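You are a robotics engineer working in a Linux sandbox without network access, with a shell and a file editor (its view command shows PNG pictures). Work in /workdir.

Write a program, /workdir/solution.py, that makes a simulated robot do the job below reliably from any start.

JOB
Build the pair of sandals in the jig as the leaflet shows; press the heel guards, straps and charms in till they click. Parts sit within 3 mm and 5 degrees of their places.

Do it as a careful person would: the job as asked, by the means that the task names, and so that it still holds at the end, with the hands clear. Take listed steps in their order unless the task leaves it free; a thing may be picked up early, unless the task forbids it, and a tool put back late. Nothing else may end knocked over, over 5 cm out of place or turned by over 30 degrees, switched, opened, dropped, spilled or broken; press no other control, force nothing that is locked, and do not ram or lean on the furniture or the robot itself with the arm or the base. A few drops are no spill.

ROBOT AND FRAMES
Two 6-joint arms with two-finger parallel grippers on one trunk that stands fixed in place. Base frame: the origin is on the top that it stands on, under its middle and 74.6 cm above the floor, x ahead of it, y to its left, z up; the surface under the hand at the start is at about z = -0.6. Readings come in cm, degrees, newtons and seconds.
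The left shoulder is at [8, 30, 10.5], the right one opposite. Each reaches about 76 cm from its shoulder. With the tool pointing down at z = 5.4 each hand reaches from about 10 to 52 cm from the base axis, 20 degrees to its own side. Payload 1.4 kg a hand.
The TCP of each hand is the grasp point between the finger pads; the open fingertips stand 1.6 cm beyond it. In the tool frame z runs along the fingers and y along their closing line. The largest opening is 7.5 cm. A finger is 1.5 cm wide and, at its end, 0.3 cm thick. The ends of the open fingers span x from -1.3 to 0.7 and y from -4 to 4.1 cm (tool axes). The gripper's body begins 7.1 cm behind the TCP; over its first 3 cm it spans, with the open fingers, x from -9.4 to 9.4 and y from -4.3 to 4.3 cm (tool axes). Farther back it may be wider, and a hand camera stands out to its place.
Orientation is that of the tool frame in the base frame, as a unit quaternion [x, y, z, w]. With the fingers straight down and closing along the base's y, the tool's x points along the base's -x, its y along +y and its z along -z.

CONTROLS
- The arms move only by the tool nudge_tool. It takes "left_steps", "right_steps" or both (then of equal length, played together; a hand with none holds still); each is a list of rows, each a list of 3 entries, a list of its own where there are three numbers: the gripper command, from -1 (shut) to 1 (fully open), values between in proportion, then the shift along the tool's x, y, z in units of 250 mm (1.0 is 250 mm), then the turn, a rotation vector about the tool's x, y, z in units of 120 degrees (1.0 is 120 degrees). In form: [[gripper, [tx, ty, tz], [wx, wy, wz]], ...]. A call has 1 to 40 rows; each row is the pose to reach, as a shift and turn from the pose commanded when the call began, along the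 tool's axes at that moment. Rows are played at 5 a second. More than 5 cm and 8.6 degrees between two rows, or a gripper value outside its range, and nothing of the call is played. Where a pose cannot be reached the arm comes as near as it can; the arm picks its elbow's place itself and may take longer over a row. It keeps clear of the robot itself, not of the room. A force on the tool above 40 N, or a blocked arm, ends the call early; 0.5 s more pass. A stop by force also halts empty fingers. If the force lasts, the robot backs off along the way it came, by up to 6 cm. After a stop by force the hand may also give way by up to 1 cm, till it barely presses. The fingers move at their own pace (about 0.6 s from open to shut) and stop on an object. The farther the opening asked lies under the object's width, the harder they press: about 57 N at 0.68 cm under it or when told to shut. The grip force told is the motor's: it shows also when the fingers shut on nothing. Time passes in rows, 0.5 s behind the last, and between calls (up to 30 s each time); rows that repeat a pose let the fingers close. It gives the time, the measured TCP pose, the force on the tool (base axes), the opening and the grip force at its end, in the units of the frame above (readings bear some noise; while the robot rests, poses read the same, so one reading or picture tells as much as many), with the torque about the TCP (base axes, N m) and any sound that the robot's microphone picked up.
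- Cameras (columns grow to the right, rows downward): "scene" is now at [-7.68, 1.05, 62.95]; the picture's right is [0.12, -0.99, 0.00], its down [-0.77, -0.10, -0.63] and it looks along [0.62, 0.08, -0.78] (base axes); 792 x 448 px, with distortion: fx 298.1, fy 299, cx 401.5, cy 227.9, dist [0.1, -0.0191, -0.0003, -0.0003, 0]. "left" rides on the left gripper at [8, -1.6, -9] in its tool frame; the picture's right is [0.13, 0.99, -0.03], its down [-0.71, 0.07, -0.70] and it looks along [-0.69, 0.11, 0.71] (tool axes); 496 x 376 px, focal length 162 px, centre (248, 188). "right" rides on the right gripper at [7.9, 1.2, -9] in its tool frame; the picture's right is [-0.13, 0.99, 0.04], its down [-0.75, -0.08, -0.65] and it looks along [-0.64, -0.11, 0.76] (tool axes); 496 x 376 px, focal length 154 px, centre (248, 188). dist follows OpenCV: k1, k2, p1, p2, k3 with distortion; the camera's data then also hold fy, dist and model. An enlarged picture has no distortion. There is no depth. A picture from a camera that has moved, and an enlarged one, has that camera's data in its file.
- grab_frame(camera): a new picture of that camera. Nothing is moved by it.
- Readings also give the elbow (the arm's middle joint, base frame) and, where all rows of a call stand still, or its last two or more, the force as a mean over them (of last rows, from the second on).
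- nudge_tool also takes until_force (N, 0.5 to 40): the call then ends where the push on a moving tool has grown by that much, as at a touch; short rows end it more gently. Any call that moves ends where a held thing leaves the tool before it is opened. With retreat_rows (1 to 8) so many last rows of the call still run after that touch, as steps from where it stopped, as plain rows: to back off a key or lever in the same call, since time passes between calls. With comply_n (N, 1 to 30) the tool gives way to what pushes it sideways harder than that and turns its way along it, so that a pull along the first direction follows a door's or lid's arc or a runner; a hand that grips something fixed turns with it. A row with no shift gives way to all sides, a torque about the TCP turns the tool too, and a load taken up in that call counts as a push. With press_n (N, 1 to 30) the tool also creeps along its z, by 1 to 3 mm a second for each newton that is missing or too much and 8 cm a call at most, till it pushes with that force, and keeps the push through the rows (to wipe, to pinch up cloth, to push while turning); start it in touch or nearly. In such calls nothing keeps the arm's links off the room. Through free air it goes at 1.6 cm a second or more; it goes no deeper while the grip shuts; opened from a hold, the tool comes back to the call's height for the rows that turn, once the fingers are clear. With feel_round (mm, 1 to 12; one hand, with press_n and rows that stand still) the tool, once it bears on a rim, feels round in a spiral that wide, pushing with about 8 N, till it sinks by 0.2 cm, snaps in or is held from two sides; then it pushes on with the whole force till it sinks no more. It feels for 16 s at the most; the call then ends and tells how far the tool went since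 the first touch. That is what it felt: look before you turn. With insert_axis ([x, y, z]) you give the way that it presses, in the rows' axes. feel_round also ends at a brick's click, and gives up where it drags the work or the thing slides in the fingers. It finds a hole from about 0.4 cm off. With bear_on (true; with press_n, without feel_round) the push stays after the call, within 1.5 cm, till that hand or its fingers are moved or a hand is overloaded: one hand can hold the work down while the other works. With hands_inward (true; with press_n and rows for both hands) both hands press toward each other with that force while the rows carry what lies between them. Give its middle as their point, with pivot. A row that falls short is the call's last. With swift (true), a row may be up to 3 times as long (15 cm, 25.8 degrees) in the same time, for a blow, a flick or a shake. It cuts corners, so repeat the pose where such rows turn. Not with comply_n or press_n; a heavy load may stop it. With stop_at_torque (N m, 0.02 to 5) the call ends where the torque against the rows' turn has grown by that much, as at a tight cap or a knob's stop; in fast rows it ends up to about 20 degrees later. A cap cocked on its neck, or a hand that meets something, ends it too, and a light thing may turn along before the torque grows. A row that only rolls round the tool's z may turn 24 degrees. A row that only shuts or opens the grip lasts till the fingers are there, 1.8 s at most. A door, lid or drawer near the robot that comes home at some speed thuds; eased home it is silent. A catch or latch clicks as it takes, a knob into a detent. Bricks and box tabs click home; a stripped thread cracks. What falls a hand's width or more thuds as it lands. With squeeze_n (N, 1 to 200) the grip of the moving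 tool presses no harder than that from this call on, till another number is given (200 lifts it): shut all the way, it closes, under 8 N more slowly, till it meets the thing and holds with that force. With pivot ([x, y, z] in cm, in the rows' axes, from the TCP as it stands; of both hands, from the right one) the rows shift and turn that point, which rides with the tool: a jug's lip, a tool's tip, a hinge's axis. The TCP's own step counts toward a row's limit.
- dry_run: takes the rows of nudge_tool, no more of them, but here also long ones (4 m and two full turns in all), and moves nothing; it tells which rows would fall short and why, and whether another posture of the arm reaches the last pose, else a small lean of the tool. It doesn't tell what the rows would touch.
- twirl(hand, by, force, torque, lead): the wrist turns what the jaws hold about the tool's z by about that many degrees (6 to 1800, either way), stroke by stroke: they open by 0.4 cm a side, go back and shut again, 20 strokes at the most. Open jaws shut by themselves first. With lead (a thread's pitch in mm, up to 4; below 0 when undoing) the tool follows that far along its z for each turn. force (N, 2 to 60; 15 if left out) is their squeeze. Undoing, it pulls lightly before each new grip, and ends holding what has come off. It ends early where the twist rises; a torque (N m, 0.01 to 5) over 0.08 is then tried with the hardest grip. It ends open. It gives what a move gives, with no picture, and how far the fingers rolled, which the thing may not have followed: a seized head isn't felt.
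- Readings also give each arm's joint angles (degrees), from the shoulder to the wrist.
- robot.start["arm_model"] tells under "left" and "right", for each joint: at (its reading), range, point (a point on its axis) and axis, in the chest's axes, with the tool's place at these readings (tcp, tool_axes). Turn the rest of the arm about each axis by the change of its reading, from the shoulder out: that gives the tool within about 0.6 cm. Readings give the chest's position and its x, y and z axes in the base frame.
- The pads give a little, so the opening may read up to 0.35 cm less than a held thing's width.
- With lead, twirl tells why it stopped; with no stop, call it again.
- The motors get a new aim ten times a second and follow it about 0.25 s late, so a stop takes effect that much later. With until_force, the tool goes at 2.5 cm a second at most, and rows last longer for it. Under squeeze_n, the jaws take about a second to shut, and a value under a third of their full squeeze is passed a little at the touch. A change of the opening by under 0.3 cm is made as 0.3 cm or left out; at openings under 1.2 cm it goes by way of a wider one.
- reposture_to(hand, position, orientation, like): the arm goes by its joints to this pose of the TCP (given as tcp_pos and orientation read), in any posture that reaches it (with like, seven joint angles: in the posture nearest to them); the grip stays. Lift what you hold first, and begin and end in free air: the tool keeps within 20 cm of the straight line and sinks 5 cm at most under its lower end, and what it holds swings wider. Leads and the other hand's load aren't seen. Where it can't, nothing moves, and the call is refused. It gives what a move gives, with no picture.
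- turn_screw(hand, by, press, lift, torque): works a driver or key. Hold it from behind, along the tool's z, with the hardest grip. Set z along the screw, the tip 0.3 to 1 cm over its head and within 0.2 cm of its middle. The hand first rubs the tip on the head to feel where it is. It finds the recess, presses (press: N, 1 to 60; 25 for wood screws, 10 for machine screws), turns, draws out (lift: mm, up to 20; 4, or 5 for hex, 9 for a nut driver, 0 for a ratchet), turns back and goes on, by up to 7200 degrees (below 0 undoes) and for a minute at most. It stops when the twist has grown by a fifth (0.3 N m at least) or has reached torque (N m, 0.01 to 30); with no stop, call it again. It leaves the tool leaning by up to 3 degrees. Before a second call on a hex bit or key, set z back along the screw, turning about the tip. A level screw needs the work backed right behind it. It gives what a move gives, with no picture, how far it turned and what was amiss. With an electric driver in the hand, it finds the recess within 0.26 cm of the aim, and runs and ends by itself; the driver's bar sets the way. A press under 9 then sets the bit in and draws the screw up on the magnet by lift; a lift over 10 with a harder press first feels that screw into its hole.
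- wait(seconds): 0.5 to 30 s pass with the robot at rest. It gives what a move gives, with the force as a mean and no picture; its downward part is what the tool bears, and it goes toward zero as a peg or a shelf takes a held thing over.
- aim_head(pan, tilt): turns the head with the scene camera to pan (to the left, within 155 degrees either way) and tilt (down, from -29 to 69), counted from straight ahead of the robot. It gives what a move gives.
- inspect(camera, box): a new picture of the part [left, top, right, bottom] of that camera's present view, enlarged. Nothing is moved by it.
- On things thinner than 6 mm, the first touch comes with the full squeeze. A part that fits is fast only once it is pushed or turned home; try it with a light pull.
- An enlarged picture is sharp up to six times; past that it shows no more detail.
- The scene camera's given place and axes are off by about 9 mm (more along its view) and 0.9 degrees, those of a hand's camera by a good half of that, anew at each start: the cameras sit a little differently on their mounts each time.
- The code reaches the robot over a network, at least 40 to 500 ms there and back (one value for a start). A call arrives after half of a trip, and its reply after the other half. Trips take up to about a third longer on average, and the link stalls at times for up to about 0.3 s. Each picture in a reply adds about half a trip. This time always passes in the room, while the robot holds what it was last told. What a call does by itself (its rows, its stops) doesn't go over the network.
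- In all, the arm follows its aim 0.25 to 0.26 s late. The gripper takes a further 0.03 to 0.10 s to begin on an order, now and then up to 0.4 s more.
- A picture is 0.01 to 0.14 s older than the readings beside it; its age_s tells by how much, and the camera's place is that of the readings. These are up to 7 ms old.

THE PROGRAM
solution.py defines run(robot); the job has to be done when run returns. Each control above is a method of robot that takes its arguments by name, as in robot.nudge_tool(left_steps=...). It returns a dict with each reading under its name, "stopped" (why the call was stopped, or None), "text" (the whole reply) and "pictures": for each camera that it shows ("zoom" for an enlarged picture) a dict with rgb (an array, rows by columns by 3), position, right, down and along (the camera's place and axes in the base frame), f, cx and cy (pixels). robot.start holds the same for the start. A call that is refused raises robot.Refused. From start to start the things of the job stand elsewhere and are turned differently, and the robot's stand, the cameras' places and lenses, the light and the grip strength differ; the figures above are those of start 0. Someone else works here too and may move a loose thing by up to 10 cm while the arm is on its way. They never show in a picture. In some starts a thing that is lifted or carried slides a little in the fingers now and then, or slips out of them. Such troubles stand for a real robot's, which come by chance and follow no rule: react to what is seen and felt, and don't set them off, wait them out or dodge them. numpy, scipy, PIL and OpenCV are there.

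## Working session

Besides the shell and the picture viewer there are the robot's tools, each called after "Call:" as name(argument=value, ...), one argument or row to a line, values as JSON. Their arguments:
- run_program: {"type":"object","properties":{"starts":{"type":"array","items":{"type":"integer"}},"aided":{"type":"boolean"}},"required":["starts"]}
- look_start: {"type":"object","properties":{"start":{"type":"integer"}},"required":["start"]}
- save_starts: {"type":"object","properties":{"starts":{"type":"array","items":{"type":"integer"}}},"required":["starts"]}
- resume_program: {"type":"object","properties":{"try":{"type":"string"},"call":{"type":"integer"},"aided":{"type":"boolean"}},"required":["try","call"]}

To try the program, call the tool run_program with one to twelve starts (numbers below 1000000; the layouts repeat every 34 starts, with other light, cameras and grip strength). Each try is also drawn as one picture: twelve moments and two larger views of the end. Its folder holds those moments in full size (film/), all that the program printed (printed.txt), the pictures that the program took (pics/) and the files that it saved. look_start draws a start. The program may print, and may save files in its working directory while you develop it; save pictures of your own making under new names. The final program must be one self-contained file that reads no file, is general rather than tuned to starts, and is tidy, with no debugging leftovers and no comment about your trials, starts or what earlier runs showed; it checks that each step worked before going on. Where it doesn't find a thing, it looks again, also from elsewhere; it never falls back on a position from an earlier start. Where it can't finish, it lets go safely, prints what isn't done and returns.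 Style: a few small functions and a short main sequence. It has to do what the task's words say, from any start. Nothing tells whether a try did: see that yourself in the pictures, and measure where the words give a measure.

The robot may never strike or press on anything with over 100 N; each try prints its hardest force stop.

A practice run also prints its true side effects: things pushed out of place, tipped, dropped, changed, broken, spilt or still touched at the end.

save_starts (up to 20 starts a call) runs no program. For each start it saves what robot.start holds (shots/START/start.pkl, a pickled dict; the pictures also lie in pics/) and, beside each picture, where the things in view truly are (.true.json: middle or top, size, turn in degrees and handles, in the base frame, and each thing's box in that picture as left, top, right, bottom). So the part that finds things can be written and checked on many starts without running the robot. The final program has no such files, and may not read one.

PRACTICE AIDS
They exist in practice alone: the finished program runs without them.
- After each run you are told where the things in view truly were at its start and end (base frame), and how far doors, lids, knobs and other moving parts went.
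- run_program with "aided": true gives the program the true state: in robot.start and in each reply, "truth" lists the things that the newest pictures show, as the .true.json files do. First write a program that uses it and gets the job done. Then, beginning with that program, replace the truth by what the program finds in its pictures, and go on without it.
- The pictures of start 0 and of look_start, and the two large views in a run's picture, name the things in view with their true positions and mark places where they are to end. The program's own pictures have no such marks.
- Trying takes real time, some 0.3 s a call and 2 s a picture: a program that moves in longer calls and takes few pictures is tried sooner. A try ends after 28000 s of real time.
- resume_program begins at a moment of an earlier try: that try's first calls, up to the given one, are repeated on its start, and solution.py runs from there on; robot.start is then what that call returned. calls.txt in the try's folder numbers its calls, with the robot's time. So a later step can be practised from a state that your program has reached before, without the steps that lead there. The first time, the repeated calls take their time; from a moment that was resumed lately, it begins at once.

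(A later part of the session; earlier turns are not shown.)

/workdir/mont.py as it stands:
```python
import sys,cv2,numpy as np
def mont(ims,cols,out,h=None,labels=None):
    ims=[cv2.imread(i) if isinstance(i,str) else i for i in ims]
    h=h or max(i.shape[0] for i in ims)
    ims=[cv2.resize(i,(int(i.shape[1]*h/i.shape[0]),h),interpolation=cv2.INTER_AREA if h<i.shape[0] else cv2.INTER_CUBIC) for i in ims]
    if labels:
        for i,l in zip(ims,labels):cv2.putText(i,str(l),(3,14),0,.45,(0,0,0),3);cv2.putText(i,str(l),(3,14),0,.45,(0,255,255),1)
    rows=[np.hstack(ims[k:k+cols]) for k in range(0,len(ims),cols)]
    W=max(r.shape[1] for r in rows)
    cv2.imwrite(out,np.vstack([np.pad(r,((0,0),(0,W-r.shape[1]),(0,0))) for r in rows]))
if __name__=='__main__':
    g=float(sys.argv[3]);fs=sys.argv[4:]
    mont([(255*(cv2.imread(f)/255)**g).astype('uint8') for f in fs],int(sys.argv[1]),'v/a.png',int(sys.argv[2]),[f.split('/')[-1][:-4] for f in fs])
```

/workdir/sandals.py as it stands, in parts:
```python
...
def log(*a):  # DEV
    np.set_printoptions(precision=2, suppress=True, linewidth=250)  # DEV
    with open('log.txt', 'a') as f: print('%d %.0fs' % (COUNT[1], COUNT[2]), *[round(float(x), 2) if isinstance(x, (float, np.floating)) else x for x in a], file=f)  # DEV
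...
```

View /workdir/v/a.png

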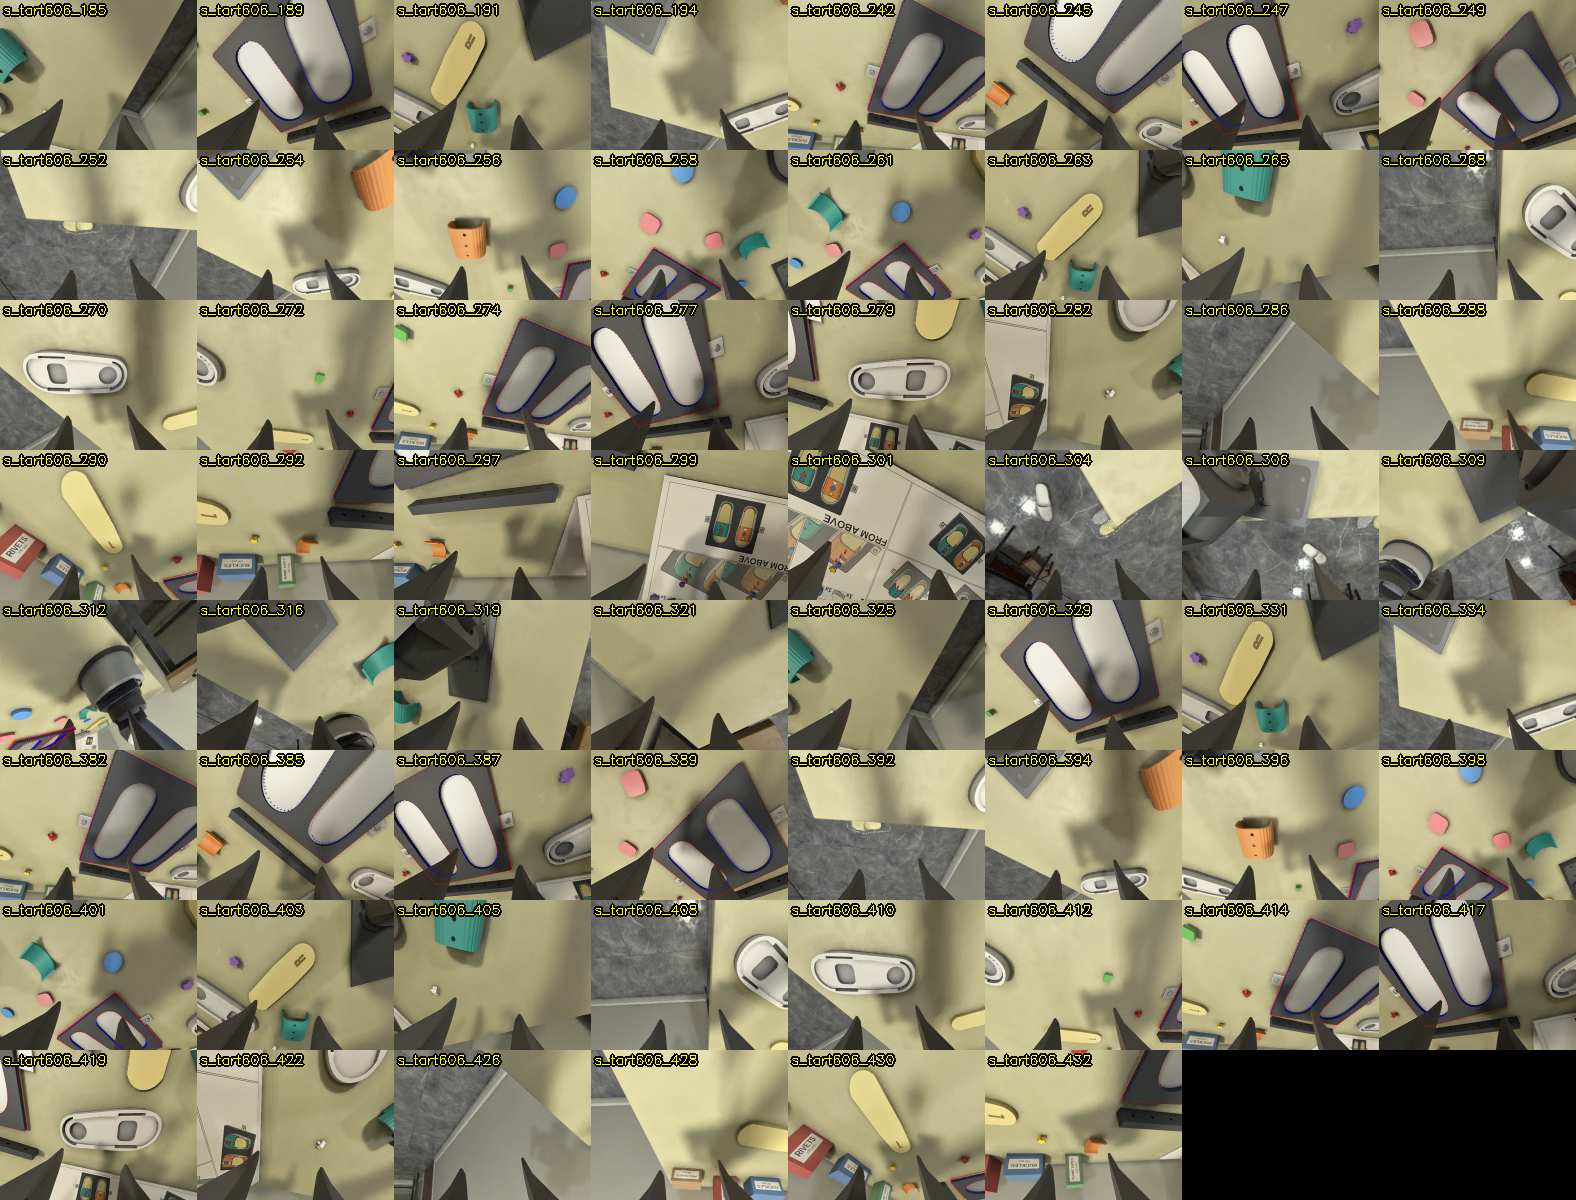

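```bash
cd /workdir && cat > t124.py <<'E'
import glob,re
for f in sorted(glob.glob('runs/0[67]*_start*/log.txt')):
    L=open(f).read().split('\n')
    for i,l in enumerate(L):
        if 'aside blue ball' in l and 'None' in l and 'tilt 0.0 0.0' in l:
            s=[x for x in L[i:i+40] if 'gripped blue' in x][:1]+[x for x in L[i:i+40] if ' put blue' in x][:1]
            r=[x for x in L[i:i+40] if 'recognise blue ball' in x][:1]
            if len(s)==2 and r: print(f[5:17], l.split('tool')[1].split(' w ')[0], s[0].split('width')[1][:24], s[1].split('lean')[1][:40], '|', r[0].split('charm')[2][:25])
E
python3 t124.py | tail -32
```

```text
064_start545  0.0 0.0 pad [0.07 1.29]  1.44 of 1.56 force 55.5  0.0 grasp off [-0.03 -0.    0.04 -0.07  |  0.95 [ 0.1  -0.04 -0.15 
064_start550  30.0 30.0 pad [0.12 1.27]  1.41 of 1.56 force 50.4  0.0 grasp off [ 0.19  0.05 -0.04 -0.19  |  0.89 [-0.04 -0.07 -0.1  
064_start553  6.0 6.0 pad [0.06 1.29]  1.46 of 1.56 force 53.9  0.0 grasp off [ 0.01  0.06  0.04 -0.27  |  0.93 [ 0.12 -0.1  -0.16 
064_start555  12.0 12.0 pad [0.05 1.29]  1.3 of 1.56 force 51.1   0.0 grasp off [ 0.  0.  0. -0. -0.  0.] |  0.91 [  0.12  -0.41  -0.
064_start557  30.0 30.0 pad [0.12 1.27]  1.4 of 1.56 force 53.2   0.0 grasp off [ 0.1   0.04  0.01  0.09  |  0.96 [ 0.31 -0.14 -0.08 
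064_start560  36.0 36.0 pad [-0.24  1.46]  1.4 of 1.55 force 52.5   0.0 grasp off [0.18 0.   0.02 0.04 0.42 |  0.99 [ 0.26 -0.15 -0.   
064_start569  42.0 42.0 pad [0.14 1.4 ]  1.39 of 1.56 force 56.0  0.0 grasp off [-0.1   0.02  0.02 -0.12  |  0.92 [-0.28 -0.02 -0.12 
064_start573  0.0 0.0 pad [0.07 1.29]  1.4 of 1.56 force 60.4   0.0 grasp off [-0.03  0.03  0.02 -0.1   |  0.95 [-0.07  0.1  -0.   
064_start577  24.0 24.0 pad [0.11 1.28]  1.4 of 1.56 force 49.8   0.0 grasp off [-0.01 -0.02  0.08  0.21  |  0.91 [-0.1  -0.02 -0.07 
067_start583  24.0 24.0 pad [0.11 1.28]  1.4 of 1.56 force 53.1   0.0 grasp off [-0.05  0.   -0.02  0.29  |  0.92 [-0.15 -0.2  -0.1  
067_start590  6.0 6.0 pad [0.06 1.29]  1.4 of 1.56 force 59.0   0.0 grasp off [ 0.1  -0.01  0.1  -0.27  |  0.93 [-0.06 -0.02 -0.16 
067_start591  24.0 24.0 pad [0.11 1.28]  1.42 of 1.56 force 53.2  0.0 grasp off [ 0.12  0.    0.06 -0.53  |  0.91 [ 0.28 -0.01 -0.1  
067_start593  30.0 30.0 pad [0.12 1.27]  1.44 of 1.56 force 51.1  0.0 grasp off [ 0.13 -0.02  0.01  0.14  |  0.97 [ 0.14 -0.09  0.01 
067_start594  36.0 36.0 pad [-0.24  1.46]  1.43 of 1.56 force 52.6  0.0 grasp off [ 0.15  0.05  0.12 -0.19  |  0.91 [-0.22 -0.12  0.05 
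067_start598  0.0 0.0 pad [0.07 1.29]  1.4 of 1.56 force 51.9   0.0 grasp off [ 0.07 -0.05  0.02 -0.62  |  0.97 [ 0.11  0.05 -0.16 
071_start602  6.0 6.0 pad [0.06 1.29]  1.4 of 1.56 force 51.9   0.0 grasp off [ 0.03  0.06 -0.06  0.91  |  0.97 [  0.18  -0.6   -0.
071_start603  42.0 42.0 pad [0.14 1.4 ]  1.44 of 1.56 force 46.6  2.0 grasp off [ 0.06  0.02  0.19 -0.63  |  -0.0 [-0.62 -1.98  0.23 
071_start605  36.0 36.0 pad [0.13 1.27]  1.4 of 1.56 force 46.8   0.0 grasp off [-0.08  0.08 -0.05 -0.1   |  0.95 [-0.19  0.05  0.09 
071_start606  24.0 24.0 pad [0.11 1.28]  1.43 of 1.56 force 45.5  0.0 grasp off [ 0.22  0.02  0.37  0.05  |  -0.0 [-1.09  1.45  1.32 
071_start607  0.0 0.0 pad [0.07 1.29]  1.41 of 1.56 force 59.8  0.0 grasp off [0.05 0.04 0.16 0.38 1.19 |  0.91 [-0.05  0.16  0.16 
071_start610  12.0 12.0 pad [0.09 1.43]  1.41 of 1.56 force 58.1  0.0 grasp off [ 0.1   0.02 -0.03  0.3   |  0.94 [ 0.06 -0.22 -0.16 
071_start611  30.0 30.0 pad [0.12 1.27]  1.42 of 1.56 force 50.0  0.0 grasp off [-0.06  0.   -0.1   0.25  |  0.96 [-0.11  0.02 -0.12 
071_start617  24.0 24.0 pad [0.11 1.28]  1.4 of 1.56 force 47.7   0.0 grasp off [-0.02 -0.01 -0.02  0.36  |  0.93 [ 0.13 -0.03 -0.08 
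```

```bash
cd /workdir && cat > t125.py <<'E'
import glob,re,numpy as np
from collections import defaultdict
d=defaultdict(list)
for f in sorted(glob.glob('runs/0[67]*_start*/log.txt')):
    L=open(f).read().split('\n')
    for i,l in enumerate(L):
        m=re.match(r'(\d+) \d+s\s+aside (\w+ \w+) charm (\w+) \S+ None \[\s*(\S+)\s+(\S+)\s*\] tilt (\S+) (\S+) tool (\S+) (\S+) pad \[([^\]]*)\]',l)
        if not m: continue
        for x in L[i+1:i+30]:
            if 'TROUBLE' in x:
                d[f[5:8]=='071',float(m[6])<20,'trouble'].append(re.sub(r'\w+ \w+ charm','',x.split('TROUBLE')[1]).strip()[:22]);break
            if ' put '+m[2] in x:
                g=np.array(x.split('off [')[1].split(']')[0].split(),float)
                d[f[5:8]=='071',float(m[6])<20,'z'].append((g[2],g[2]+float(m[10].split()[1])));break
from collections import Counter
for k in sorted(d):
    if k[2]=='z': a=np.array(d[k]);print(k,len(a),np.round(np.quantile(a,[.1,.5,.9,.97,1],axis=0).T,2).tolist())
    else: print(k,Counter(d[k]))
E
python3 t125.py; cat src/8_*.py
```

```text
(False, False, 'trouble') Counter({'the  has moved': 30, 'the fingers missed the': 25, 'the right arm cannot r': 2, 'the fingers do not get': 1, 'the left arm is held u': 1, 'the  does not sit in t': 1, 'left round cushion the': 1})
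(False, False, 'z') 232 [[-0.09, 0.0, 0.11, 0.16, 0.68], [1.19, 1.32, 1.53, 1.69, 2.12]]
(False, True, 'trouble') Counter({'the  has moved': 24, 'the fingers missed the': 1, 'the left arm is held u': 1, 'the  does not sit in t': 1, 'the left arm cannot re': 1})
(False, True, 'z') 113 [[-0.11, 0.02, 0.22, 0.3, 0.42], [1.19, 1.34, 1.61, 1.71, 1.88]]
(True, False, 'trouble') Counter({'the  has moved': 11, 'the fingers missed the': 4})
(True, False, 'z') 51 [[-0.14, -0.02, 0.07, 0.23, 0.32], [1.18, 1.31, 1.6, 1.64, 1.64]]
(True, True, 'trouble') Counter({'the  has moved': 2})
(True, True, 'z') 24 [[-0.08, 0.0, 0.18, 0.26, 0.37], [1.18, 1.34, 1.58, 1.65, 1.66]]


# ------------------------------------------------------------------ choosing grasps

# By kind: squeeze (N), force that presses it home (N), height of the approach, how far short of its seat it is let go
Handling = namedtuple('Handling', 'squeeze force rise short')
HANDLING = {'sole': Handling(14, 6, 2.4, 0), 'cushion': Handling(9, 6, 1.8, .5), 'footbed': Handling(10, 6, 1.8, .27),
            'guard': Handling(6, 34, 3.4, .5), 'strap': Handling(6, 34, 2.4, .4), 'charm': Handling(200, 34, 2.2, 0)}
# Where on the pads a part may sit: x in the tool's frame, distance from the tip, cost
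PADS = [(.07, .75, 0), (.07, .42, .2), (.07, .28, .5), (.4, .23, 1), (-.3, .23, 1)]
DEEP_PADS = [(.07, 1.5, 0), (.07, 1.1, .7)]  # a heel guard turns out of a shallow pinch
END_PINCHES = {'footbed': [((0, 5.3, .7), 0, 4.9, 2), ((0, -3.5, .7), 0, 4.55, 2)],
               'strap': [*(((x, 0, 3.3), 90, 5.6, abs(x)) for x in (-2.3, -1.3, 1.3, 2.3)),
                         *(((0, y, 2.6), 0, 5.84, 4) for y in (-1.7, 1.7))]}
Grasps = namedtuple('Grasps', 'pose width opening cost')
Place = namedtuple('Place', 'host T cost short is_seat', defaults=(0, 0, False))
Move = namedtuple('Move', 'cost arm grasp width opening place')


def opposite_sides(outline, z, step, most_skew=.4):
    """Pinches across an outline, whose two points of contact face each other well enough."""
    for angle in np.arange(0, 180, step):
        R = turn('z', angle)[:2, :2]
        along, aside = (outline @ R).T
        a, b = aside[along > along.max() - .03], aside[along < along.min() + .03]
        skew = max(a.min() - b.max(), b.min() - a.max(), 0) / np.ptp(along)
        if skew < most_skew:
            centre = R @ ((along.max() + along.min()) / 2, (a.mean() + b.mean()) / 2)
            pointed = max(np.ptp(a), np.ptp(b)) < .25 * np.ptp(along)
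            yield (*centre, z), angle, np.ptp(along), 8 * skew + .7 * pointed + np.ptp(along) / 2


def pinches(part):
    """Where the fingers may close on a part: the point between them, their direction about z, the width and a cost."""
    top, outline = part.mesh.hull[:, 2].max(), part.mesh.hull[:, :2]
    if part.kind == 'charm':
        heights = (.47, .6 if tilt(part.T) < 135 else .27)
        return [(*pinch, cost + extra) for z, extra in zip(heights, (0, .7))
                for *pinch, cost in opposite_sides(outline, z, 9)]
    if part.kind == 'cushion':
        return list(opposite_sides(outline, top - .1, 15))
    if part.kind == 'footbed':
        spots = (3, 4) if part.facing is FACE_DOWN else (-1, .5, 2, 3.5)
        return [((0, y, top - .15), 0, 4.9, abs(y - .5) / 3) for y in spots]
    if part.kind == 'sole':
        sides = [[np.interp(y, *side[np.argsort(side[:, 1])].T[::-1])
                  for side in (outline[outline[:, 0] < 0], outline[outline[:, 0] > 0])]
                 for y in (-1, -2.5, -4)]
        return [(((a + b) / 2, y, -.4), 0, b - a, -y / 4) for y, (a, b) in zip((-1, -2.5, -4), sides)]
    if part.kind == 'guard':
        return [((0, -.44, top / 2 + z), 0, 4.89, abs(z) / 2) for z in (-1.3, -.6, 0, .6, 1.3)]
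    return [((0, .3, 2.3), 0, 5.84, 4), ((0, 0, top - 1), 90, 5.6, 0)]


def make_grasps(points, pitches, pads, margins=(.55, .3)):
    """Poses of the tool in a part's frame."""
    rows = [(pose(point) @ turn('z', angle + flip) @ turn('y', 180 + pitches) @ pose((-x, 0, depth - TIP)),
             width, min(WIDEST, width + 2 * margin), cost + pad_cost + 4 * (margins[0] - margin))
            for (point, angle, width, cost), flip, (x, depth, pad_cost),
            margin in itertools.product(points, (-90, 90), pads, margins)]
    poses, *others = zip(*rows)
    return Grasps(np.concatenate(poses), *(np.repeat(column, len(pitches)) for column in others))


def deepened(grasps, corners):
    """The grasps, pushed on till each fingertip has passed the corner that it will close on."""
    _, across, along = np.moveaxis(move(inv(grasps.pose), corners), -1, 0)
    contacts = [np.where(side > side.max(1, keepdims=True) - .03, along, np.inf).min(1) for side in (across, -across)]
    return grasps._replace(pose=grasps.pose @ pose(np.outer((np.max(contacts, 0) + .22 - TIP).clip(0), (0, 0, 1))))


def endways(grasps):
    """The grasps, turned so that they close along the part's z."""
    return grasps._replace(pose=turn('y', 90) @ grasps.pose)


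def rolled(grasps, roll):
    """The grasps, with the hand tipped toward one finger."""
    return grasps._replace(pose=grasps.pose @ lift(TIP - .5) @ turn('x', roll) @ lift(.5 - TIP))


def grasps_of(part, more_pinches=(), roll=0):
    most = 180 if len(part.rests) > 1 else 54 if part.facing is FACE_DOWN else 42
    pitches = np.arange(-most, min(most + 1, 180), 5. if part.kind == 'guard' else 6.)
    sets = [make_grasps([*pinches(part), *more_pinches], pitches,
                        {'charm': PADS[1:], 'guard': DEEP_PADS}.get(part.kind, PADS))]
    if part.kind == 'charm':
        sets.append(endways(make_grasps([(((PEG - HEAD) / 2, 0, 0), 0, HEAD + PEG, 4)], pitches, PADS[:3])))
    if part.kind == 'guard':
        rims = [((-GUARD_HEIGHT / 2, y, x), 0, GUARD_HEIGHT, 3) for x, y in arc(2.35, 205, 335, 3)]
        sets.append(endways(make_grasps(rims, pitches, PADS[:1])))
    grasps = rolled(Grasps(*map(np.concatenate, zip(*sets))), roll)
    if part.kind == 'charm':
        return deepened(grasps, part.mesh.hull)
    return grasps._replace(pose=part.facing @ grasps.pose, width=grasps.width * np.cos(np.radians(roll)))


def peg_grasps(roll):
    """Holds on a charm's peg that reach past its tapered end and keep clear of its head."""
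    points = [((0, 0, .24 - PEG), angle, PEG_WIDTH, 0) for angle in range(0, 180, 10)]
    grasps = rolled(make_grasps(points, np.arange(60., 301, 6), PADS[1:]), roll)
    return selected(grasps, move(grasps.pose, SHUT_TIPS)[..., 2].max(1) < 0)


def makeshift_grasps(part):
    """Sets of holds that will do to fetch a part: near its ends, askew, by a peg, or with the hand tipped."""
    ends = END_PINCHES.get(part.kind, [])
    for slant in (0, 9, 17, 24, 31):
        askew = [(point, angle + side * slant, width / np.cos(np.radians(slant)), cost + 2)
                 for point, angle, width, cost in pinches(part) + ends
                 for side in (-1, 1) if slant and part.mesh.size > 5]
        yield grasps_of(part, ends + askew)
        for side in (-1, 1) if slant and len(part.rests) > 1 else ():
            yield grasps_of(part, ends, side * slant)
        if part.kind == 'charm':
            yield from map(peg_grasps, {-slant, slant})


def selected(grasps, which):
    return Grasps(*(column[which] for column in grasps))


def workable(arm, places, grasps, costs, room, rise, enough=np.inf, one_per=None):
    """Adds to the costs, by place and grasp, what it takes to get the hand there; infinite where that cannot be done.

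    The cheapest pairs are tried first, till there are enough, or if asked till there is one per 'place' or 'grasp'.
    """
    downward, sideways = (places[:, 2, :3] @ grasps.pose[:, :3, axis].T for axis in (2, 1))
    pairs = np.argwhere(np.isfinite(costs) & (downward < -.5) & ((abs(sideways) < .45) | (grasps.opening == 0)))
    i, k = pairs[RANDOM.permutation(len(pairs))[:20000]].T
    T, totals = places[i] @ grasps.pose[k], np.full(costs.shape, np.inf)
    q = arm.joints(np.array([T, lift(rise) @ T]))
    slack = arm.leeway(q).min(0)
    cost = costs[i, k] + 4 * (1 + downward[i, k]) + 4 * abs(sideways[i, k]) + (10 - slack).clip(0) / 5
    order, key = np.flatnonzero(slack > 3), {'place': i, 'grasp': k, None: np.arange(len(i))}[one_per]
    order = order[room.headroom(room.wide, move(T[order], BODY_CORNERS)) > -.1]
    order = order[np.argsort(cost[order])]
    while len(order) and enough > 0:
        n = order[:200]
        fingers = move(T[n], finger_points(grasps.opening[k[n]]))
        free = np.minimum(room.headroom(room.fine, fingers), room.headroom(room.wide, move(T[n], BODY)) - .2)
        cost[n] += 4 * (.3 - free).clip(0) + (.3 - room.headroom(room.wide, fingers)).clip(0, .5)
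        cost[n] += 10 * (room.headroom(room.wide, fingers[:, FINGER_ROOTS]) < 0) + 3 * room.crowding(move(T[n], BODY))
        n = n[free > .04]
        from_itself = self_gap(arm, q[:, n], grasps.opening[k[n]]).min(0)
        cost[n] += 10 * (1.2 - from_itself).clip(0)
        n = n[arm_is_clear(arm, q[:, n], room).all(0) & (from_itself > arm.least_gap)]
        totals[i[n], k[n]] = cost[n]
        order, enough = order[200:][~np.isin(key[order[200:]], key[n])], enough - len(n)
    return totals


def leaning(T, axis, lean):
    """The pose, tipped about one of its own axes."""
    return T @ pose(R=spin(np.multiply.outer(lean, axis)))


def tipped_back(part, seat, ahead, height, lean):
    """A heel guard's pose over its slot, leaning back on its foot."""
    foot = pose(move(seat, part.mesh.middle) + (0, -1, -GUARD_HEIGHT / 2))
    return pose((0, ahead, part.entry + height)) @ foot @ turn('x', lean) @ inv(foot) @ seat


def present_hold(arm):
    return Grasps(arm.grasp[None], np.array([arm.span]), np.array([arm.width + .4]), np.zeros(1))


def ways_to_take(arm, part, room, grasps=None):
    if arm.load:
        return present_hold(arm)
    T, grasps = part.T, grasps or grasps_of(part)
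    costs = grasps.cost + norm(T[:3, 3] - arm.base[:3, 3]) / 30
    alike = [norm(angles(inv(hold) @ grasps.pose), axis=1) < 10
             for side, hold in part.failed_holds[-8:] if side == arm.side]
    costs += .5 * len(alike) + np.array([0, 3, np.inf])[np.minimum(sum(alike), 2)]
    costs = workable(arm, T[None], grasps, costs[None], room, HANDLING[part.kind].rise)[0]
    grasps = selected(grasps._replace(cost=costs), np.isfinite(costs))
    eyes = (lift(HANDLING[part.kind].rise) @ T @ grasps.pose @ arm.mount)[:, :3, 3]
    return grasps._replace(cost=grasps.cost + 3 * room.cover(eyes, part.middle))


def handling_costs(arm, part, places, grasps, room, **limits):
    """By place and grasp: the cost of holding the part there."""
    _, poses, costs, short, is_seat = map(np.array, zip(*places))
    # Squeezed across, a strap misses its slots
    too_narrow = np.outer(is_seat, abs(grasps.pose[:, 0, 1]) > .7) & (part.kind == 'strap')
    costs = np.where(too_narrow, np.inf, costs[:, None] + grasps.cost)
    if part.kind == 'charm' and is_seat.all():  # it turns in a skewed pinch, and only an upright hand can press it home
        square = [width for _, _, width, _ in opposite_sides(part.mesh.hull[:, :2], 0, 9, .05)]
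        costs += np.where(np.isin(grasps.width, square), 3 * (grasps.pose[:, 2, 2] > -.94), np.inf)
    if part.kind == 'guard' and is_seat.all():
        for lean in (7, 14):
            costs += 4 * np.isinf(workable(arm, tipped_back(part, poses, -.3, .3, lean), grasps, costs, room, .3))
    return workable(arm, pose(np.outer(short, (0, 0, 1))) @ poses, grasps, costs, room,
                    HANDLING[part.kind].rise, **limits)


def moves(arms, part, places, room, holds=None):
    """For the places that the part can be taken to: the best move to each, the cheapest first."""
    found = []
    for arm in arms:
        grasps = ways_to_take(arm, part, room, holds)
        if len(grasps.pose) and places:
            costs = handling_costs(arm, part, places, grasps, room, enough=400)
            found += [Move(row[k], arm, grasps.pose[k], grasps.width[k], grasps.opening[k], place)
                      for place, row, k in zip(places, costs, costs.argmin(1)) if np.isfinite(row[k])]
    return sorted(found, key=lambda option: option.cost)


def seat_places(part):
    seats = part.seats[(tilt(part.seats) < 90) | (part.kind == 'guard' and not part.turned_over)]
    return [Place(part.host, T, 0, HANDLING[part.kind].short, True) for T in seats]


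def awkwardness(part, poses):
    """How far these poses are turned from the part's seat."""
    between = inv(part.seat @ part.symmetry[:1 if part.turned_over else None])[:, None] @ poses
    turned = np.degrees(np.arccos(((np.trace(between[..., :3, :3], axis1=-2, axis2=-1) - 1) / 2).clip(-1, 1)))
    return (tilt(between) / 15 + turned / 90).min(0)


def table_places(part, arms, room):
    """Free places on the table, in front of the robot, where the part may be laid down."""
    spots = Chart(TABLE[0] + 10, (TABLE[1, 0] - 10, 6), 4).points().reshape(-1, 3) + (*RANDOM.uniform(-3, 1, 2), 0)
    clearance = Room.chart.lookup(ndimage.distance_transform_edt(room.fine == 0), spots) * Room.chart.step
    reach = np.array([abs(norm((spots - arm.base[:3, 3])[:, :2], axis=1) - 32) for arm in arms])
    costs = reach.min(0) / 8 + norm(spots, axis=1) / 25 + (11 - clearance).clip(0) / 3
    good = np.flatnonzero((clearance > 3) & (move(inv(arms[0].stand), spots)[:, 0] > 14))
    for_each_and_all = (costs + np.vstack([reach, reach.max(0)]) / 5)[:, good] + RANDOM.uniform(0, 1.5, len(good))
    chosen = np.unique(good[np.argsort(for_each_and_all)[:, :4]])
    rests = [alike for rest in part.rests
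             for alike in sorted(part.symmetry[:, :3, :3] @ rest, key=part.T[2, :3].dot)[:2]]
    turns = orientations(np.unique(np.round(rests, 6), axis=0), folds(1), 30) @ pose(-part.mesh.middle)
    turns[:, 2, 3] -= move(turns, part.mesh.hull)[..., 2].min(1)
    poses = (pose(spots[chosen])[:, None] @ turns).reshape(-1, 4, 4)
    samples = part.mesh.points[::len(part.mesh.points) // 60] - part.mesh.middle
    footprint = part.mesh.middle + np.vstack([samples * .4, samples + .5 * unit(samples)])
    free = Room.chart.lookup(room.wide, move(poses, footprint)).max(1) == 0
    shaky = [max(0, 12 - steadiness(part.mesh, -T[2, :3])) for T in turns]
    costs = np.add.outer(costs[chosen], shaky).ravel() + awkwardness(part, poses) + RANDOM.uniform(2, 3, len(poses))
    return [Place(None, T @ part.facing, cost) for T, cost in zip(poses[free], costs[free])]


def upended(part, places):
    """Ways to stand an overturned footbed on its heel, so that it can be laid on one of the places with its face up."""
    heel = pose((0, part.mesh.hull[:, 1].min(), 0))
    return [Place(None, place.T @ FACE_DOWN @ heel @ turn('x', slope) @ inv(heel), place.cost + slope)
            for place in places for slope in (74, 80)]


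def hole_places(part):
    """A charm can stand in its hole, turned any way, while the hand takes a new hold."""
    poses = part.seats[0] @ turn('z', np.arange(0, 360, 15))
    return [Place(part.host, T, cost + RANDOM.uniform(9, 10), .3) for T, cost in zip(poses, awkwardness(part, poses))]


def slanted(part, place):
    """Ways to let a part go at a slant, from which it sinks onto a place where it lies on its side."""
    along = place.T[:3, 2]
    across = np.cross((0, 0, 1), along)
    for slant in {'charm': [12 * across], 'guard': [42 * across, 90 * along, -90 * along]}.get(part.kind, []):
        T = nudged(place.T @ pose(part.mesh.middle), np.r_[0, 0, 0, slant]) @ pose(-part.mesh.middle)
        if abs(along[2]) < .1:
            yield place._replace(T=lift(-move(T, part.mesh.hull)[:, 2].min()) @ T,
                                 cost=place.cost + 3 + norm(slant) / 10)


def stages(arms, part, room):
    """Where the part has to go, and then the places from which it takes one, two and three moves to get there."""
    goals = upended(part, table_places(part, arms, room)) if part.facing is FACE_DOWN else seat_places(part)
    yield goals
    places = table_places(part, arms, room) + (hole_places(part) if part.kind == 'charm' else [])
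    grasps = grasps_of(part)
    fit_now = np.isfinite([workable(arm, part.T[None], grasps, grasps.cost[None], room, 1)[0] for arm in arms]).any(0)
    grasps = selected(grasps, fit_now | (RANDOM.permutation(len(grasps.pose)) < 6000))
    for _ in range(3):
        costs = np.full(len(places), np.inf)
        for arm in arms if goals and places else []:
            onward = handling_costs(arm, part, goals, grasps, room, one_per='grasp').min(0)
            useful = selected(grasps._replace(cost=onward), np.isfinite(onward))
            by_grasp = handling_costs(arm, part, places, useful, room, one_per='place')
            costs = np.minimum(costs, by_grasp.min(1, initial=np.inf))
        goals = [place._replace(cost=cost) for place, cost in zip(places, costs) if np.isfinite(cost)]
        goals += [other for place in goals for other in slanted(part, place)]
        yield goals


def next_move(bench, part):
    """The first of the fewest moves that take the part to its seat, if there are any."""
    room = bench.room(part)
    if any(len(ways_to_take(arm, part, room).pose) for arm in bench.arms):
        for goals in stages(bench.arms, part, room):
            for plan in moves(bench.arms, part, goals, room):
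                return plan


def free_slides(bench, part, room, grazing):
    """Steps by which a part can slide, with costs that are lower the easier it is to get at afterwards."""
    outline, foot = ring(part.outline, 0), move(part.T, part.mesh.hull)[:, 2].min()
    rim = np.linspace(outline, np.roll(outline, 1, 0), 8).reshape(-1, 3) + (0, 0, foot)
    core = rim - (.75 if grazing else .4) * unit(rim - rim.mean(0))
    space = ndimage.distance_transform_edt(room.fine == 0) * Room.chart.step
    on_a_sandal = foot > SOLE_HEIGHT and bench.jig.distance_to([part.middle]) < 0  # which would be dragged along
    ways = ring(circle(1, 72 if grazing else 24), 0)
    for way, length in itertools.product(ways, () if on_a_sandal else (2, 4.5, 8)):
        places = part.middle, part.middle + length * way
        track = core + way * np.linspace(0, length, 14)[:, None, None]
        overlaps = (Room.chart.lookup(room.fine, track) > foot + .1).sum(1)
        to_edge = [np.min([at[:2] - TABLE[0], TABLE[1] - at[:2]]) for at in places]
        reach = [min(abs(norm((at - arm.base[:3, 3])[:2]) - 32) for arm in bench.arms) for at in places]
        comes_free = np.diff(overlaps).max() <= 0 and overlaps[-1] == 0
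        if comes_free and to_edge[1] > min(to_edge[0], 6) and reach[1] < max(reach[0], 24):
            around = min(Room.chart.lookup(space, places[1]), 3.5)
            yield length * way, 2 * max(reach[1], 10) - 2 * around - length / 2 + RANDOM.uniform(0, 3)


def touch_points(part, way, offsets):
    """Where the shut fingertips may start to push a part this way, with costs. A guard rocks if pushed across."""
    corners = move(part.T, part.mesh.hull) - part.middle
    sides = ConvexHull(corners[:, :2]).equations
    *normal, offset = sides[(sides[:, :2] @ way[:2] / sides[:, 2]).argmax()]
    behind = part.middle - way * offset / (way[:2] @ normal) + (0, 0, corners[:, 2].min())
    cost = part.mesh.size * (1 - (way[:2] @ normal) ** 2)
    cost += 16 * (part.kind == 'guard') * np.cross(way, part.T[:3, 2])[2] ** 2
    return [(behind - back * way + aside * np.cross(way, (0, 0, 1)), cost + 2 * abs(back - 1.2) + 8 * abs(aside), back)
            for back in (.7, 1.2, 2, 3) for aside in offsets]


def pushes(arm, part, slides, offsets, room, without):
    """The arm's best way to make each slide: the cost, the arm, the tool's first pose and step, and the part's step."""
    options = [(point, step + (back - .4) * unit(step), cost + extra) for step, cost in slides
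               for point, extra, back in touch_points(part, unit(step), offsets)]
    points, steps, costs = map(np.array, zip(*options))
    outward = np.interp(norm((part.middle - arm.base[:3, 3])[:2]), (8, 20, 40, 60), (-35, 0, 0, 35))
    aside, lean, twist = RANDOM.uniform((-50, outward - 24, -120), (50, outward + 24, 120), (20000, 3)).T
    poses = turn('z', aside) @ natural(arm, part.middle, lean, twist) @ pose((-.07, 0, .7 - TIP))
    poses[:, 2, 3] += .35 - move(poses, SHUT_TIPS)[..., 2].min(1)
    poses = poses[(arm.leeway(arm.joints(pose(points.mean(0)) @ poses)) > 0) & (poses[:, 2, 2] < -.5)][:500]
    grasps = Grasps(poses, *np.zeros((3, len(poses))))
    edge_on = 1 - abs(unit(steps) @ unit(grasps.pose[:, :3, 1] * (1, 1, 0)).T)
    overhang = (-unit(steps) @ grasps.pose[:, :3, 2].T).clip(0)  # fingers that lean over a part press it down
    costs = costs[:, None] + 6 * edge_on + 40 / part.mesh.size * overhang ** 2
    totals = workable(arm, pose(points), grasps, costs, room, HANDLING[part.kind].rise, 3000)
    for share in (1, .5):
        totals[np.isinf(workable(arm, pose(points + share * steps), grasps, totals, without, 1))] = np.inf
    for (gain, _), rows in zip(slides, np.split(np.arange(len(points)), len(slides))):
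        if totals[rows].min(initial=np.inf) < np.inf:
            i = rows[totals[rows].min(1).argmin()]
            yield totals[i].min(), arm, pose(points[i]) @ grasps.pose[totals[i].argmin()], steps[i], gain


def best_slide(bench, part):
    """A way to push a part to where it is easier to get at, if possible to where a hand can take it."""
    room, without, moved, grasps = bench.room(), bench.room(part), copy.copy(part), grasps_of(part)

    def cost_with_taking(way):
        moved.T, moved.failed_holds = pose(way[-1]) @ part.T, []
        costs = np.concatenate([np.full(8, 70),
                                *(ways_to_take(arm, moved, without, grasps).cost for arm in bench.arms)])
        return way[0] + np.sort(costs)[:8].mean()
    for grazing in (False, True):  # if need be it grazes a neighbour, and is pushed off its middle
        slides, offsets = list(free_slides(bench, part, without, grazing)), (-.8, -.4, 0, .4, .8) if grazing else [0]
        ways = [way for arm in bench.arms if slides for way in pushes(arm, part, slides, offsets, room, without)]
        if ways:
            return min(sorted(ways, key=lambda way: way[0])[:30], key=cost_with_taking)[1:]
```

```bash
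cd /workdir && cat e3.py | head -40; cat dev_solution.py; sed -n 222,230p runs/071_start603/calls.txt; cat > solution.py <<'E'
def run(robot):
    def show(tag, r):
        print(tag, r['right_tcp_pos'], r['right_grip_width'], r['right_gripper_force'], r['right_contact_force'], r['stopped'])
        robot.inspect(camera='right', box=[188, 130, 328, 236])
    show('start', robot.start)
    row = lambda w: [[w / 3.75 - 1, [0, 0, 0], [0, 0, 0]]] * 3
    show('open', robot.nudge_tool(right_steps=row(2.66), squeeze_n=200))
    show('wait', robot.wait(seconds=1))
E
```

```text
import devrun,traceback
from sandals import *
def run(robot):
    robot=devrun.Counted(robot);b=devrun.loadck('067_start598',404);b.robot=robot;COUNT[1]=418
    r=robot.wait(seconds=.5)
    for a in b.arms:
        a.robot=robot;a.handled=None;a.take_readings(r);a.synchronise()
    p=b.parts[6];p.carried=True;p.lose();b.active=b.arms[0]
    for _ in range(8):
        if not attempt(b,examine,p) and tilt(p.T)<90:break
        if p.T is not None:attempt(b,advance,p)
    log('FLIPPED',p.T is not None and tilt(p.T));devrun.save(b)
    # more samples: pretend that the face-up one is its twin lying face down
    twin=b.parts[7];meshes=[p.mesh,twin.mesh];up=True
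    for n in range(7):
        try:
            if up:p.mesh=meshes[1];p.T=p.T@FACE_DOWN
            for _ in range(3):
                plan=next_move(b,p);carry(b,p,plan)
                if tilt(plan.place.T)<90:break
            p.mesh=meshes[0]
            if up:p.T=p.T@FACE_DOWN
            for _ in range(3):
                if not attempt(b,examine,p):break
            attempt(b,examine,p)
            log('SAMPLE',n,'was up',up,'now tilt',tilt(p.T));up=tilt(p.T)<90
        except Exception:log('fail',traceback.format_exc()[-300:]);break
import sys
sys.path.insert(0,'/workdir')
import devrun
run=devrun.whole
222 473.8 s inspect
223 479.4 s nudge_tool
224 484.9 s nudge_tool
225 486.3 s nudge_tool
226 486.4 s inspect
227 490.3 s nudge_tool
228 491.7 s nudge_tool
229 494.0 s nudge_tool
230 496.9 s nudge_tool
```

Call:
resume_program(
  try="071_start603",
  call=227,
)

```text
start 603: the program ran to its end; ended at 494 s after 5 calls; force stops 0; side effects: none; picture: runs/072_start603/film.png
truly, at the start (base frame, cm): left-foot sandal sole middle [34.4, 56.4, 0.4], turned 82.0 degrees; round heel cushion middle [22.9, 5.7, -0.2], turned 115.0 degrees; square toe cushion middle [15.0, 6.5, -0.2], turned -147.0 degrees; left-foot footbed middle [16.2, -16.1, -0.2], turned -22.0 degrees; right-foot sandal sole middle [46.8, -30.7, 0.4], turned 115.0 degrees; round heel cushion middle [29.1, -3.6, -0.2], turned -55.0 degrees; square toe cushion middle [44.4, -11.5, -0.2], turned -99.0 degrees; right-foot footbed middle [42.7, 35.7, -0.2], turned -71.0 degrees; orange heel guard middle [36.2, -8.4, 0.5], turned 56.0 degrees; orange sandal strap middle [60.7, 4.6, 1.7], turned -34.0 degrees; yellow star charm middle [48.6, -12.9, 0.1], turned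 147.0 degrees; blue ball charm middle [58.0, -3.8, 0.1], turned 26.0 degrees; white cloud charm middle [23.1, 12.8, -0.1], turned -152.0 degrees; teal heel guard middle [20.4, 21.1, 0.5], turned -152.0 degrees; teal sandal strap middle [27.4, 33.4, 1.7], turned -63.0 degrees; purple flower charm middle [50.4, 5.8, 0.0], turned 155.0 degrees
truly, at the end (base frame, cm): left-foot sandal sole middle [34.4, 56.4, 0.4], turned 82.0 degrees; round heel cushion middle [22.9, 5.7, -0.2], turned 115.0 degrees; square toe cushion middle [15.0, 6.5, -0.2], turned -147.0 degrees; left-foot footbed middle [16.2, -16.1, -0.2], turned -22.0 degrees; right-foot sandal sole middle [46.8, -30.7, 0.4], turned 115.0 degrees; round heel cushion middle [29.1, -3.6, -0.2], turned -55.0 degrees; right-foot footbed middle [42.7, 35.7, -0.2], turned -71.0 degrees; orange heel guard middle [36.2, -8.4, 0.5], turned 56.0 degrees; orange sandal strap middle [60.7, 4.6, 1.7], turned -34.0 degrees; yellow star charm middle [48.6, -12.9, 0.1], turned 147.0 degrees; blue ball charm middle [18.2, -2.7, -2.2], turned 135.0 degrees; white cloud charm middle [23.1, 12.8, -0.1], turned -152.0 degrees; teal heel guard middle [20.4, 21.1, 0.5], turned -152.0 degrees; teal sandal strap middle [27.4, 33.4, 1.7], turned -63.0 degrees; purple flower charm middle [15.1, 59.8, 0.0], turned -142.0 degrees; red heart charm middle [16.7, 11.1, 0.1], turned 169.0 degrees
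start [18.76, -3.82, 1.19] 1.4 46.8 [-0.6, -1.0, 0.3] None
open [18.74, -3.81, 1.19] 2.62 0.0 [0.0, -0.7, -0.5] None
wait [18.74, -3.81, 1.19] 2.62 0.1 [-0.1, -0.6, -0.6] None
```

```bash
cd /workdir; python3 mont.py 3 260 1 runs/072_start603/pics/*zoom.png; cat > solution.py <<'E'
def run(robot):
    def show(tag, r):
        print(tag, r['right_tcp_pos'], r['right_grip_width'], r['right_gripper_force'], r['right_contact_force'], r['stopped'])
        robot.inspect(camera='right', box=[188, 130, 328, 236])
    show('start', robot.start)
    row = lambda w: [[w / 3.75 - 1, [0, 0, 0], [0, 0, 0]]] * 3
    show('soft', robot.nudge_tool(right_steps=row(0), squeeze_n=4))
    show('open', robot.nudge_tool(right_steps=row(2.66), squeeze_n=200))
    show('wait', robot.wait(seconds=1))
E
```

```text
(no output)
```

View /workdir/v/a.png

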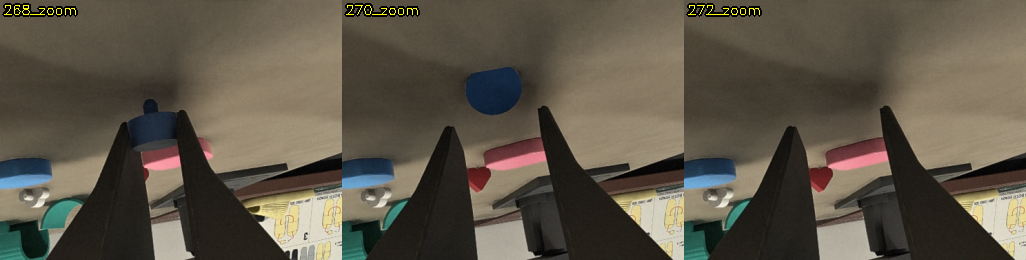

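Call:
resume_program(
  try="071_start603",
  call=227,
)

```text
start 603: the program ran to its end; ended at 495 s after 7 calls; force stops 0; side effects: none; picture: runs/073_start603/film.png
truly, at the start (base frame, cm): left-foot sandal sole middle [34.4, 56.4, 0.4], turned 82.0 degrees; round heel cushion middle [22.9, 5.7, -0.2], turned 115.0 degrees; square toe cushion middle [15.0, 6.5, -0.2], turned -147.0 degrees; left-foot footbed middle [16.2, -16.1, -0.2], turned -22.0 degrees; right-foot sandal sole middle [46.8, -30.7, 0.4], turned 115.0 degrees; round heel cushion middle [29.1, -3.6, -0.2], turned -55.0 degrees; square toe cushion middle [44.4, -11.5, -0.2], turned -99.0 degrees; right-foot footbed middle [42.7, 35.7, -0.2], turned -71.0 degrees; orange heel guard middle [36.2, -8.4, 0.5], turned 56.0 degrees; orange sandal strap middle [60.7, 4.6, 1.7], turned -34.0 degrees; yellow star charm middle [48.6, -12.9, 0.1], turned 147.0 degrees; blue ball charm middle [58.0, -3.8, 0.1], turned 26.0 degrees; white cloud charm middle [23.1, 12.8, -0.1], turned -152.0 degrees; teal heel guard middle [20.4, 21.1, 0.5], turned -152.0 degrees; teal sandal strap middle [27.4, 33.4, 1.7], turned -63.0 degrees; purple flower charm middle [50.4, 5.8, 0.0], turned 155.0 degrees
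truly, at the end (base frame, cm): left-foot sandal sole middle [34.4, 56.4, 0.4], turned 82.0 degrees; round heel cushion middle [22.9, 5.7, -0.2], turned 115.0 degrees; square toe cushion middle [15.0, 6.5, -0.2], turned -147.0 degrees; left-foot footbed middle [16.2, -16.1, -0.2], turned -22.0 degrees; right-foot sandal sole middle [46.8, -30.7, 0.4], turned 115.0 degrees; round heel cushion middle [29.1, -3.6, -0.2], turned -55.0 degrees; right-foot footbed middle [42.7, 35.7, -0.2], turned -71.0 degrees; orange heel guard middle [36.2, -8.4, 0.5], turned 56.0 degrees; orange sandal strap middle [60.7, 4.6, 1.7], turned -34.0 degrees; yellow star charm middle [48.6, -12.9, 0.1], turned 147.0 degrees; blue ball charm middle [18.3, -2.6, 0.0], turned 135.0 degrees; white cloud charm middle [23.1, 12.8, -0.1], turned -152.0 degrees; teal heel guard middle [20.4, 21.1, 0.5], turned -152.0 degrees; teal sandal strap middle [27.4, 33.4, 1.7], turned -63.0 degrees; red heart charm middle [16.7, 11.1, 0.1], turned 169.0 degrees; green diamond charm middle [29.8, -22.9, 0.1], turned -171.0 degrees
start [18.76, -3.82, 1.19] 1.4 46.8 [-0.6, -1.0, 0.3] None
soft [18.76, -3.82, 1.19] 1.47 6.6 [-0.7, -1.1, -0.5] None
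open [18.74, -3.81, 1.19] 2.69 0.0 [1.2, -1.4, -0.5] None
wait [18.74, -3.81, 1.19] 2.69 0.0 [-0.4, -0.6, 0.0] None
```

```bash
cd /workdir && cat > ex_rel.py <<'E'
def run(robot):
    def show(tag, r):
        print(tag, r['right_tcp_pos'], r['right_grip_width'], r['right_gripper_force'], r['stopped'])
        robot.inspect(camera='right', box=[218, 140, 278, 196])
    row = lambda w, d=0: [[w / 3.75 - 1, [0, d / 25, 0], [0, 0, 0]]] * 3
    show('shift', robot.nudge_tool(right_steps=row(0, .5)))
    show('open', robot.nudge_tool(right_steps=row(2.66)[:1], squeeze_n=200))
    show('wait', robot.wait(seconds=1))
E
cp ex_rel.py solution.py
```

```text
(no output)
```

Call:
resume_program(
  try="071_start603",
  call=227,
)

```text
start 603: the program ran to its end; ended at 495 s after 6 calls; force stops 0; side effects: none; picture: runs/074_start603/film.png
truly, at the start (base frame, cm): left-foot sandal sole middle [34.4, 56.4, 0.4], turned 82.0 degrees; round heel cushion middle [22.9, 5.7, -0.2], turned 115.0 degrees; square toe cushion middle [15.0, 6.5, -0.2], turned -147.0 degrees; left-foot footbed middle [16.2, -16.1, -0.2], turned -22.0 degrees; right-foot sandal sole middle [46.8, -30.7, 0.4], turned 115.0 degrees; round heel cushion middle [29.1, -3.6, -0.2], turned -55.0 degrees; square toe cushion middle [44.4, -11.5, -0.2], turned -99.0 degrees; right-foot footbed middle [42.7, 35.7, -0.2], turned -71.0 degrees; orange heel guard middle [36.2, -8.4, 0.5], turned 56.0 degrees; orange sandal strap middle [60.7, 4.6, 1.7], turned -34.0 degrees; yellow star charm middle [48.6, -12.9, 0.1], turned 147.0 degrees; blue ball charm middle [58.0, -3.8, 0.1], turned 26.0 degrees; white cloud charm middle [23.1, 12.8, -0.1], turned -152.0 degrees;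 teal heel guard middle [20.4, 21.1, 0.5], turned -152.0 degrees; teal sandal strap middle [27.4, 33.4, 1.7], turned -63.0 degrees; purple flower charm middle [50.4, 5.8, 0.0], turned 155.0 degrees
truly, at the end (base frame, cm): left-foot sandal sole middle [34.4, 56.4, 0.4], turned 82.0 degrees; round heel cushion middle [22.9, 5.7, -0.2], turned 115.0 degrees; square toe cushion middle [15.0, 6.5, -0.2], turned -147.0 degrees; left-foot footbed middle [16.2, -16.1, -0.2], turned -22.0 degrees; right-foot sandal sole middle [46.8, -30.7, 0.4], turned 115.0 degrees; round heel cushion middle [29.1, -3.6, -0.2], turned -55.0 degrees; right-foot footbed middle [42.7, 35.7, -0.2], turned -71.0 degrees; orange heel guard middle [36.2, -8.4, 0.5], turned 56.0 degrees; orange sandal strap middle [60.7, 4.6, 1.7], turned -34.0 degrees; yellow star charm middle [48.6, -12.9, 0.1], turned 147.0 degrees; blue ball charm middle [17.9, -2.1, 0.1], turned 137.0 degrees; white cloud charm middle [23.1, 12.8, -0.1], turned -152.0 degrees; teal heel guard middle [20.4, 21.1, 0.5], turned -152.0 degrees; teal sandal strap middle [27.4, 33.4, 1.7], turned -63.0 degrees; red heart charm middle [16.7, 11.1, 0.1], turned 169.0 degrees; green diamond charm middle [29.8, -22.9, 0.1], turned -171.0 degrees
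shift [18.59, -3.86, 1.11] 1.4 46.9 None
open [18.59, -3.86, 1.11] 2.62 0.0 None
wait [18.59, -3.86, 1.11] 2.62 0.0 None
```

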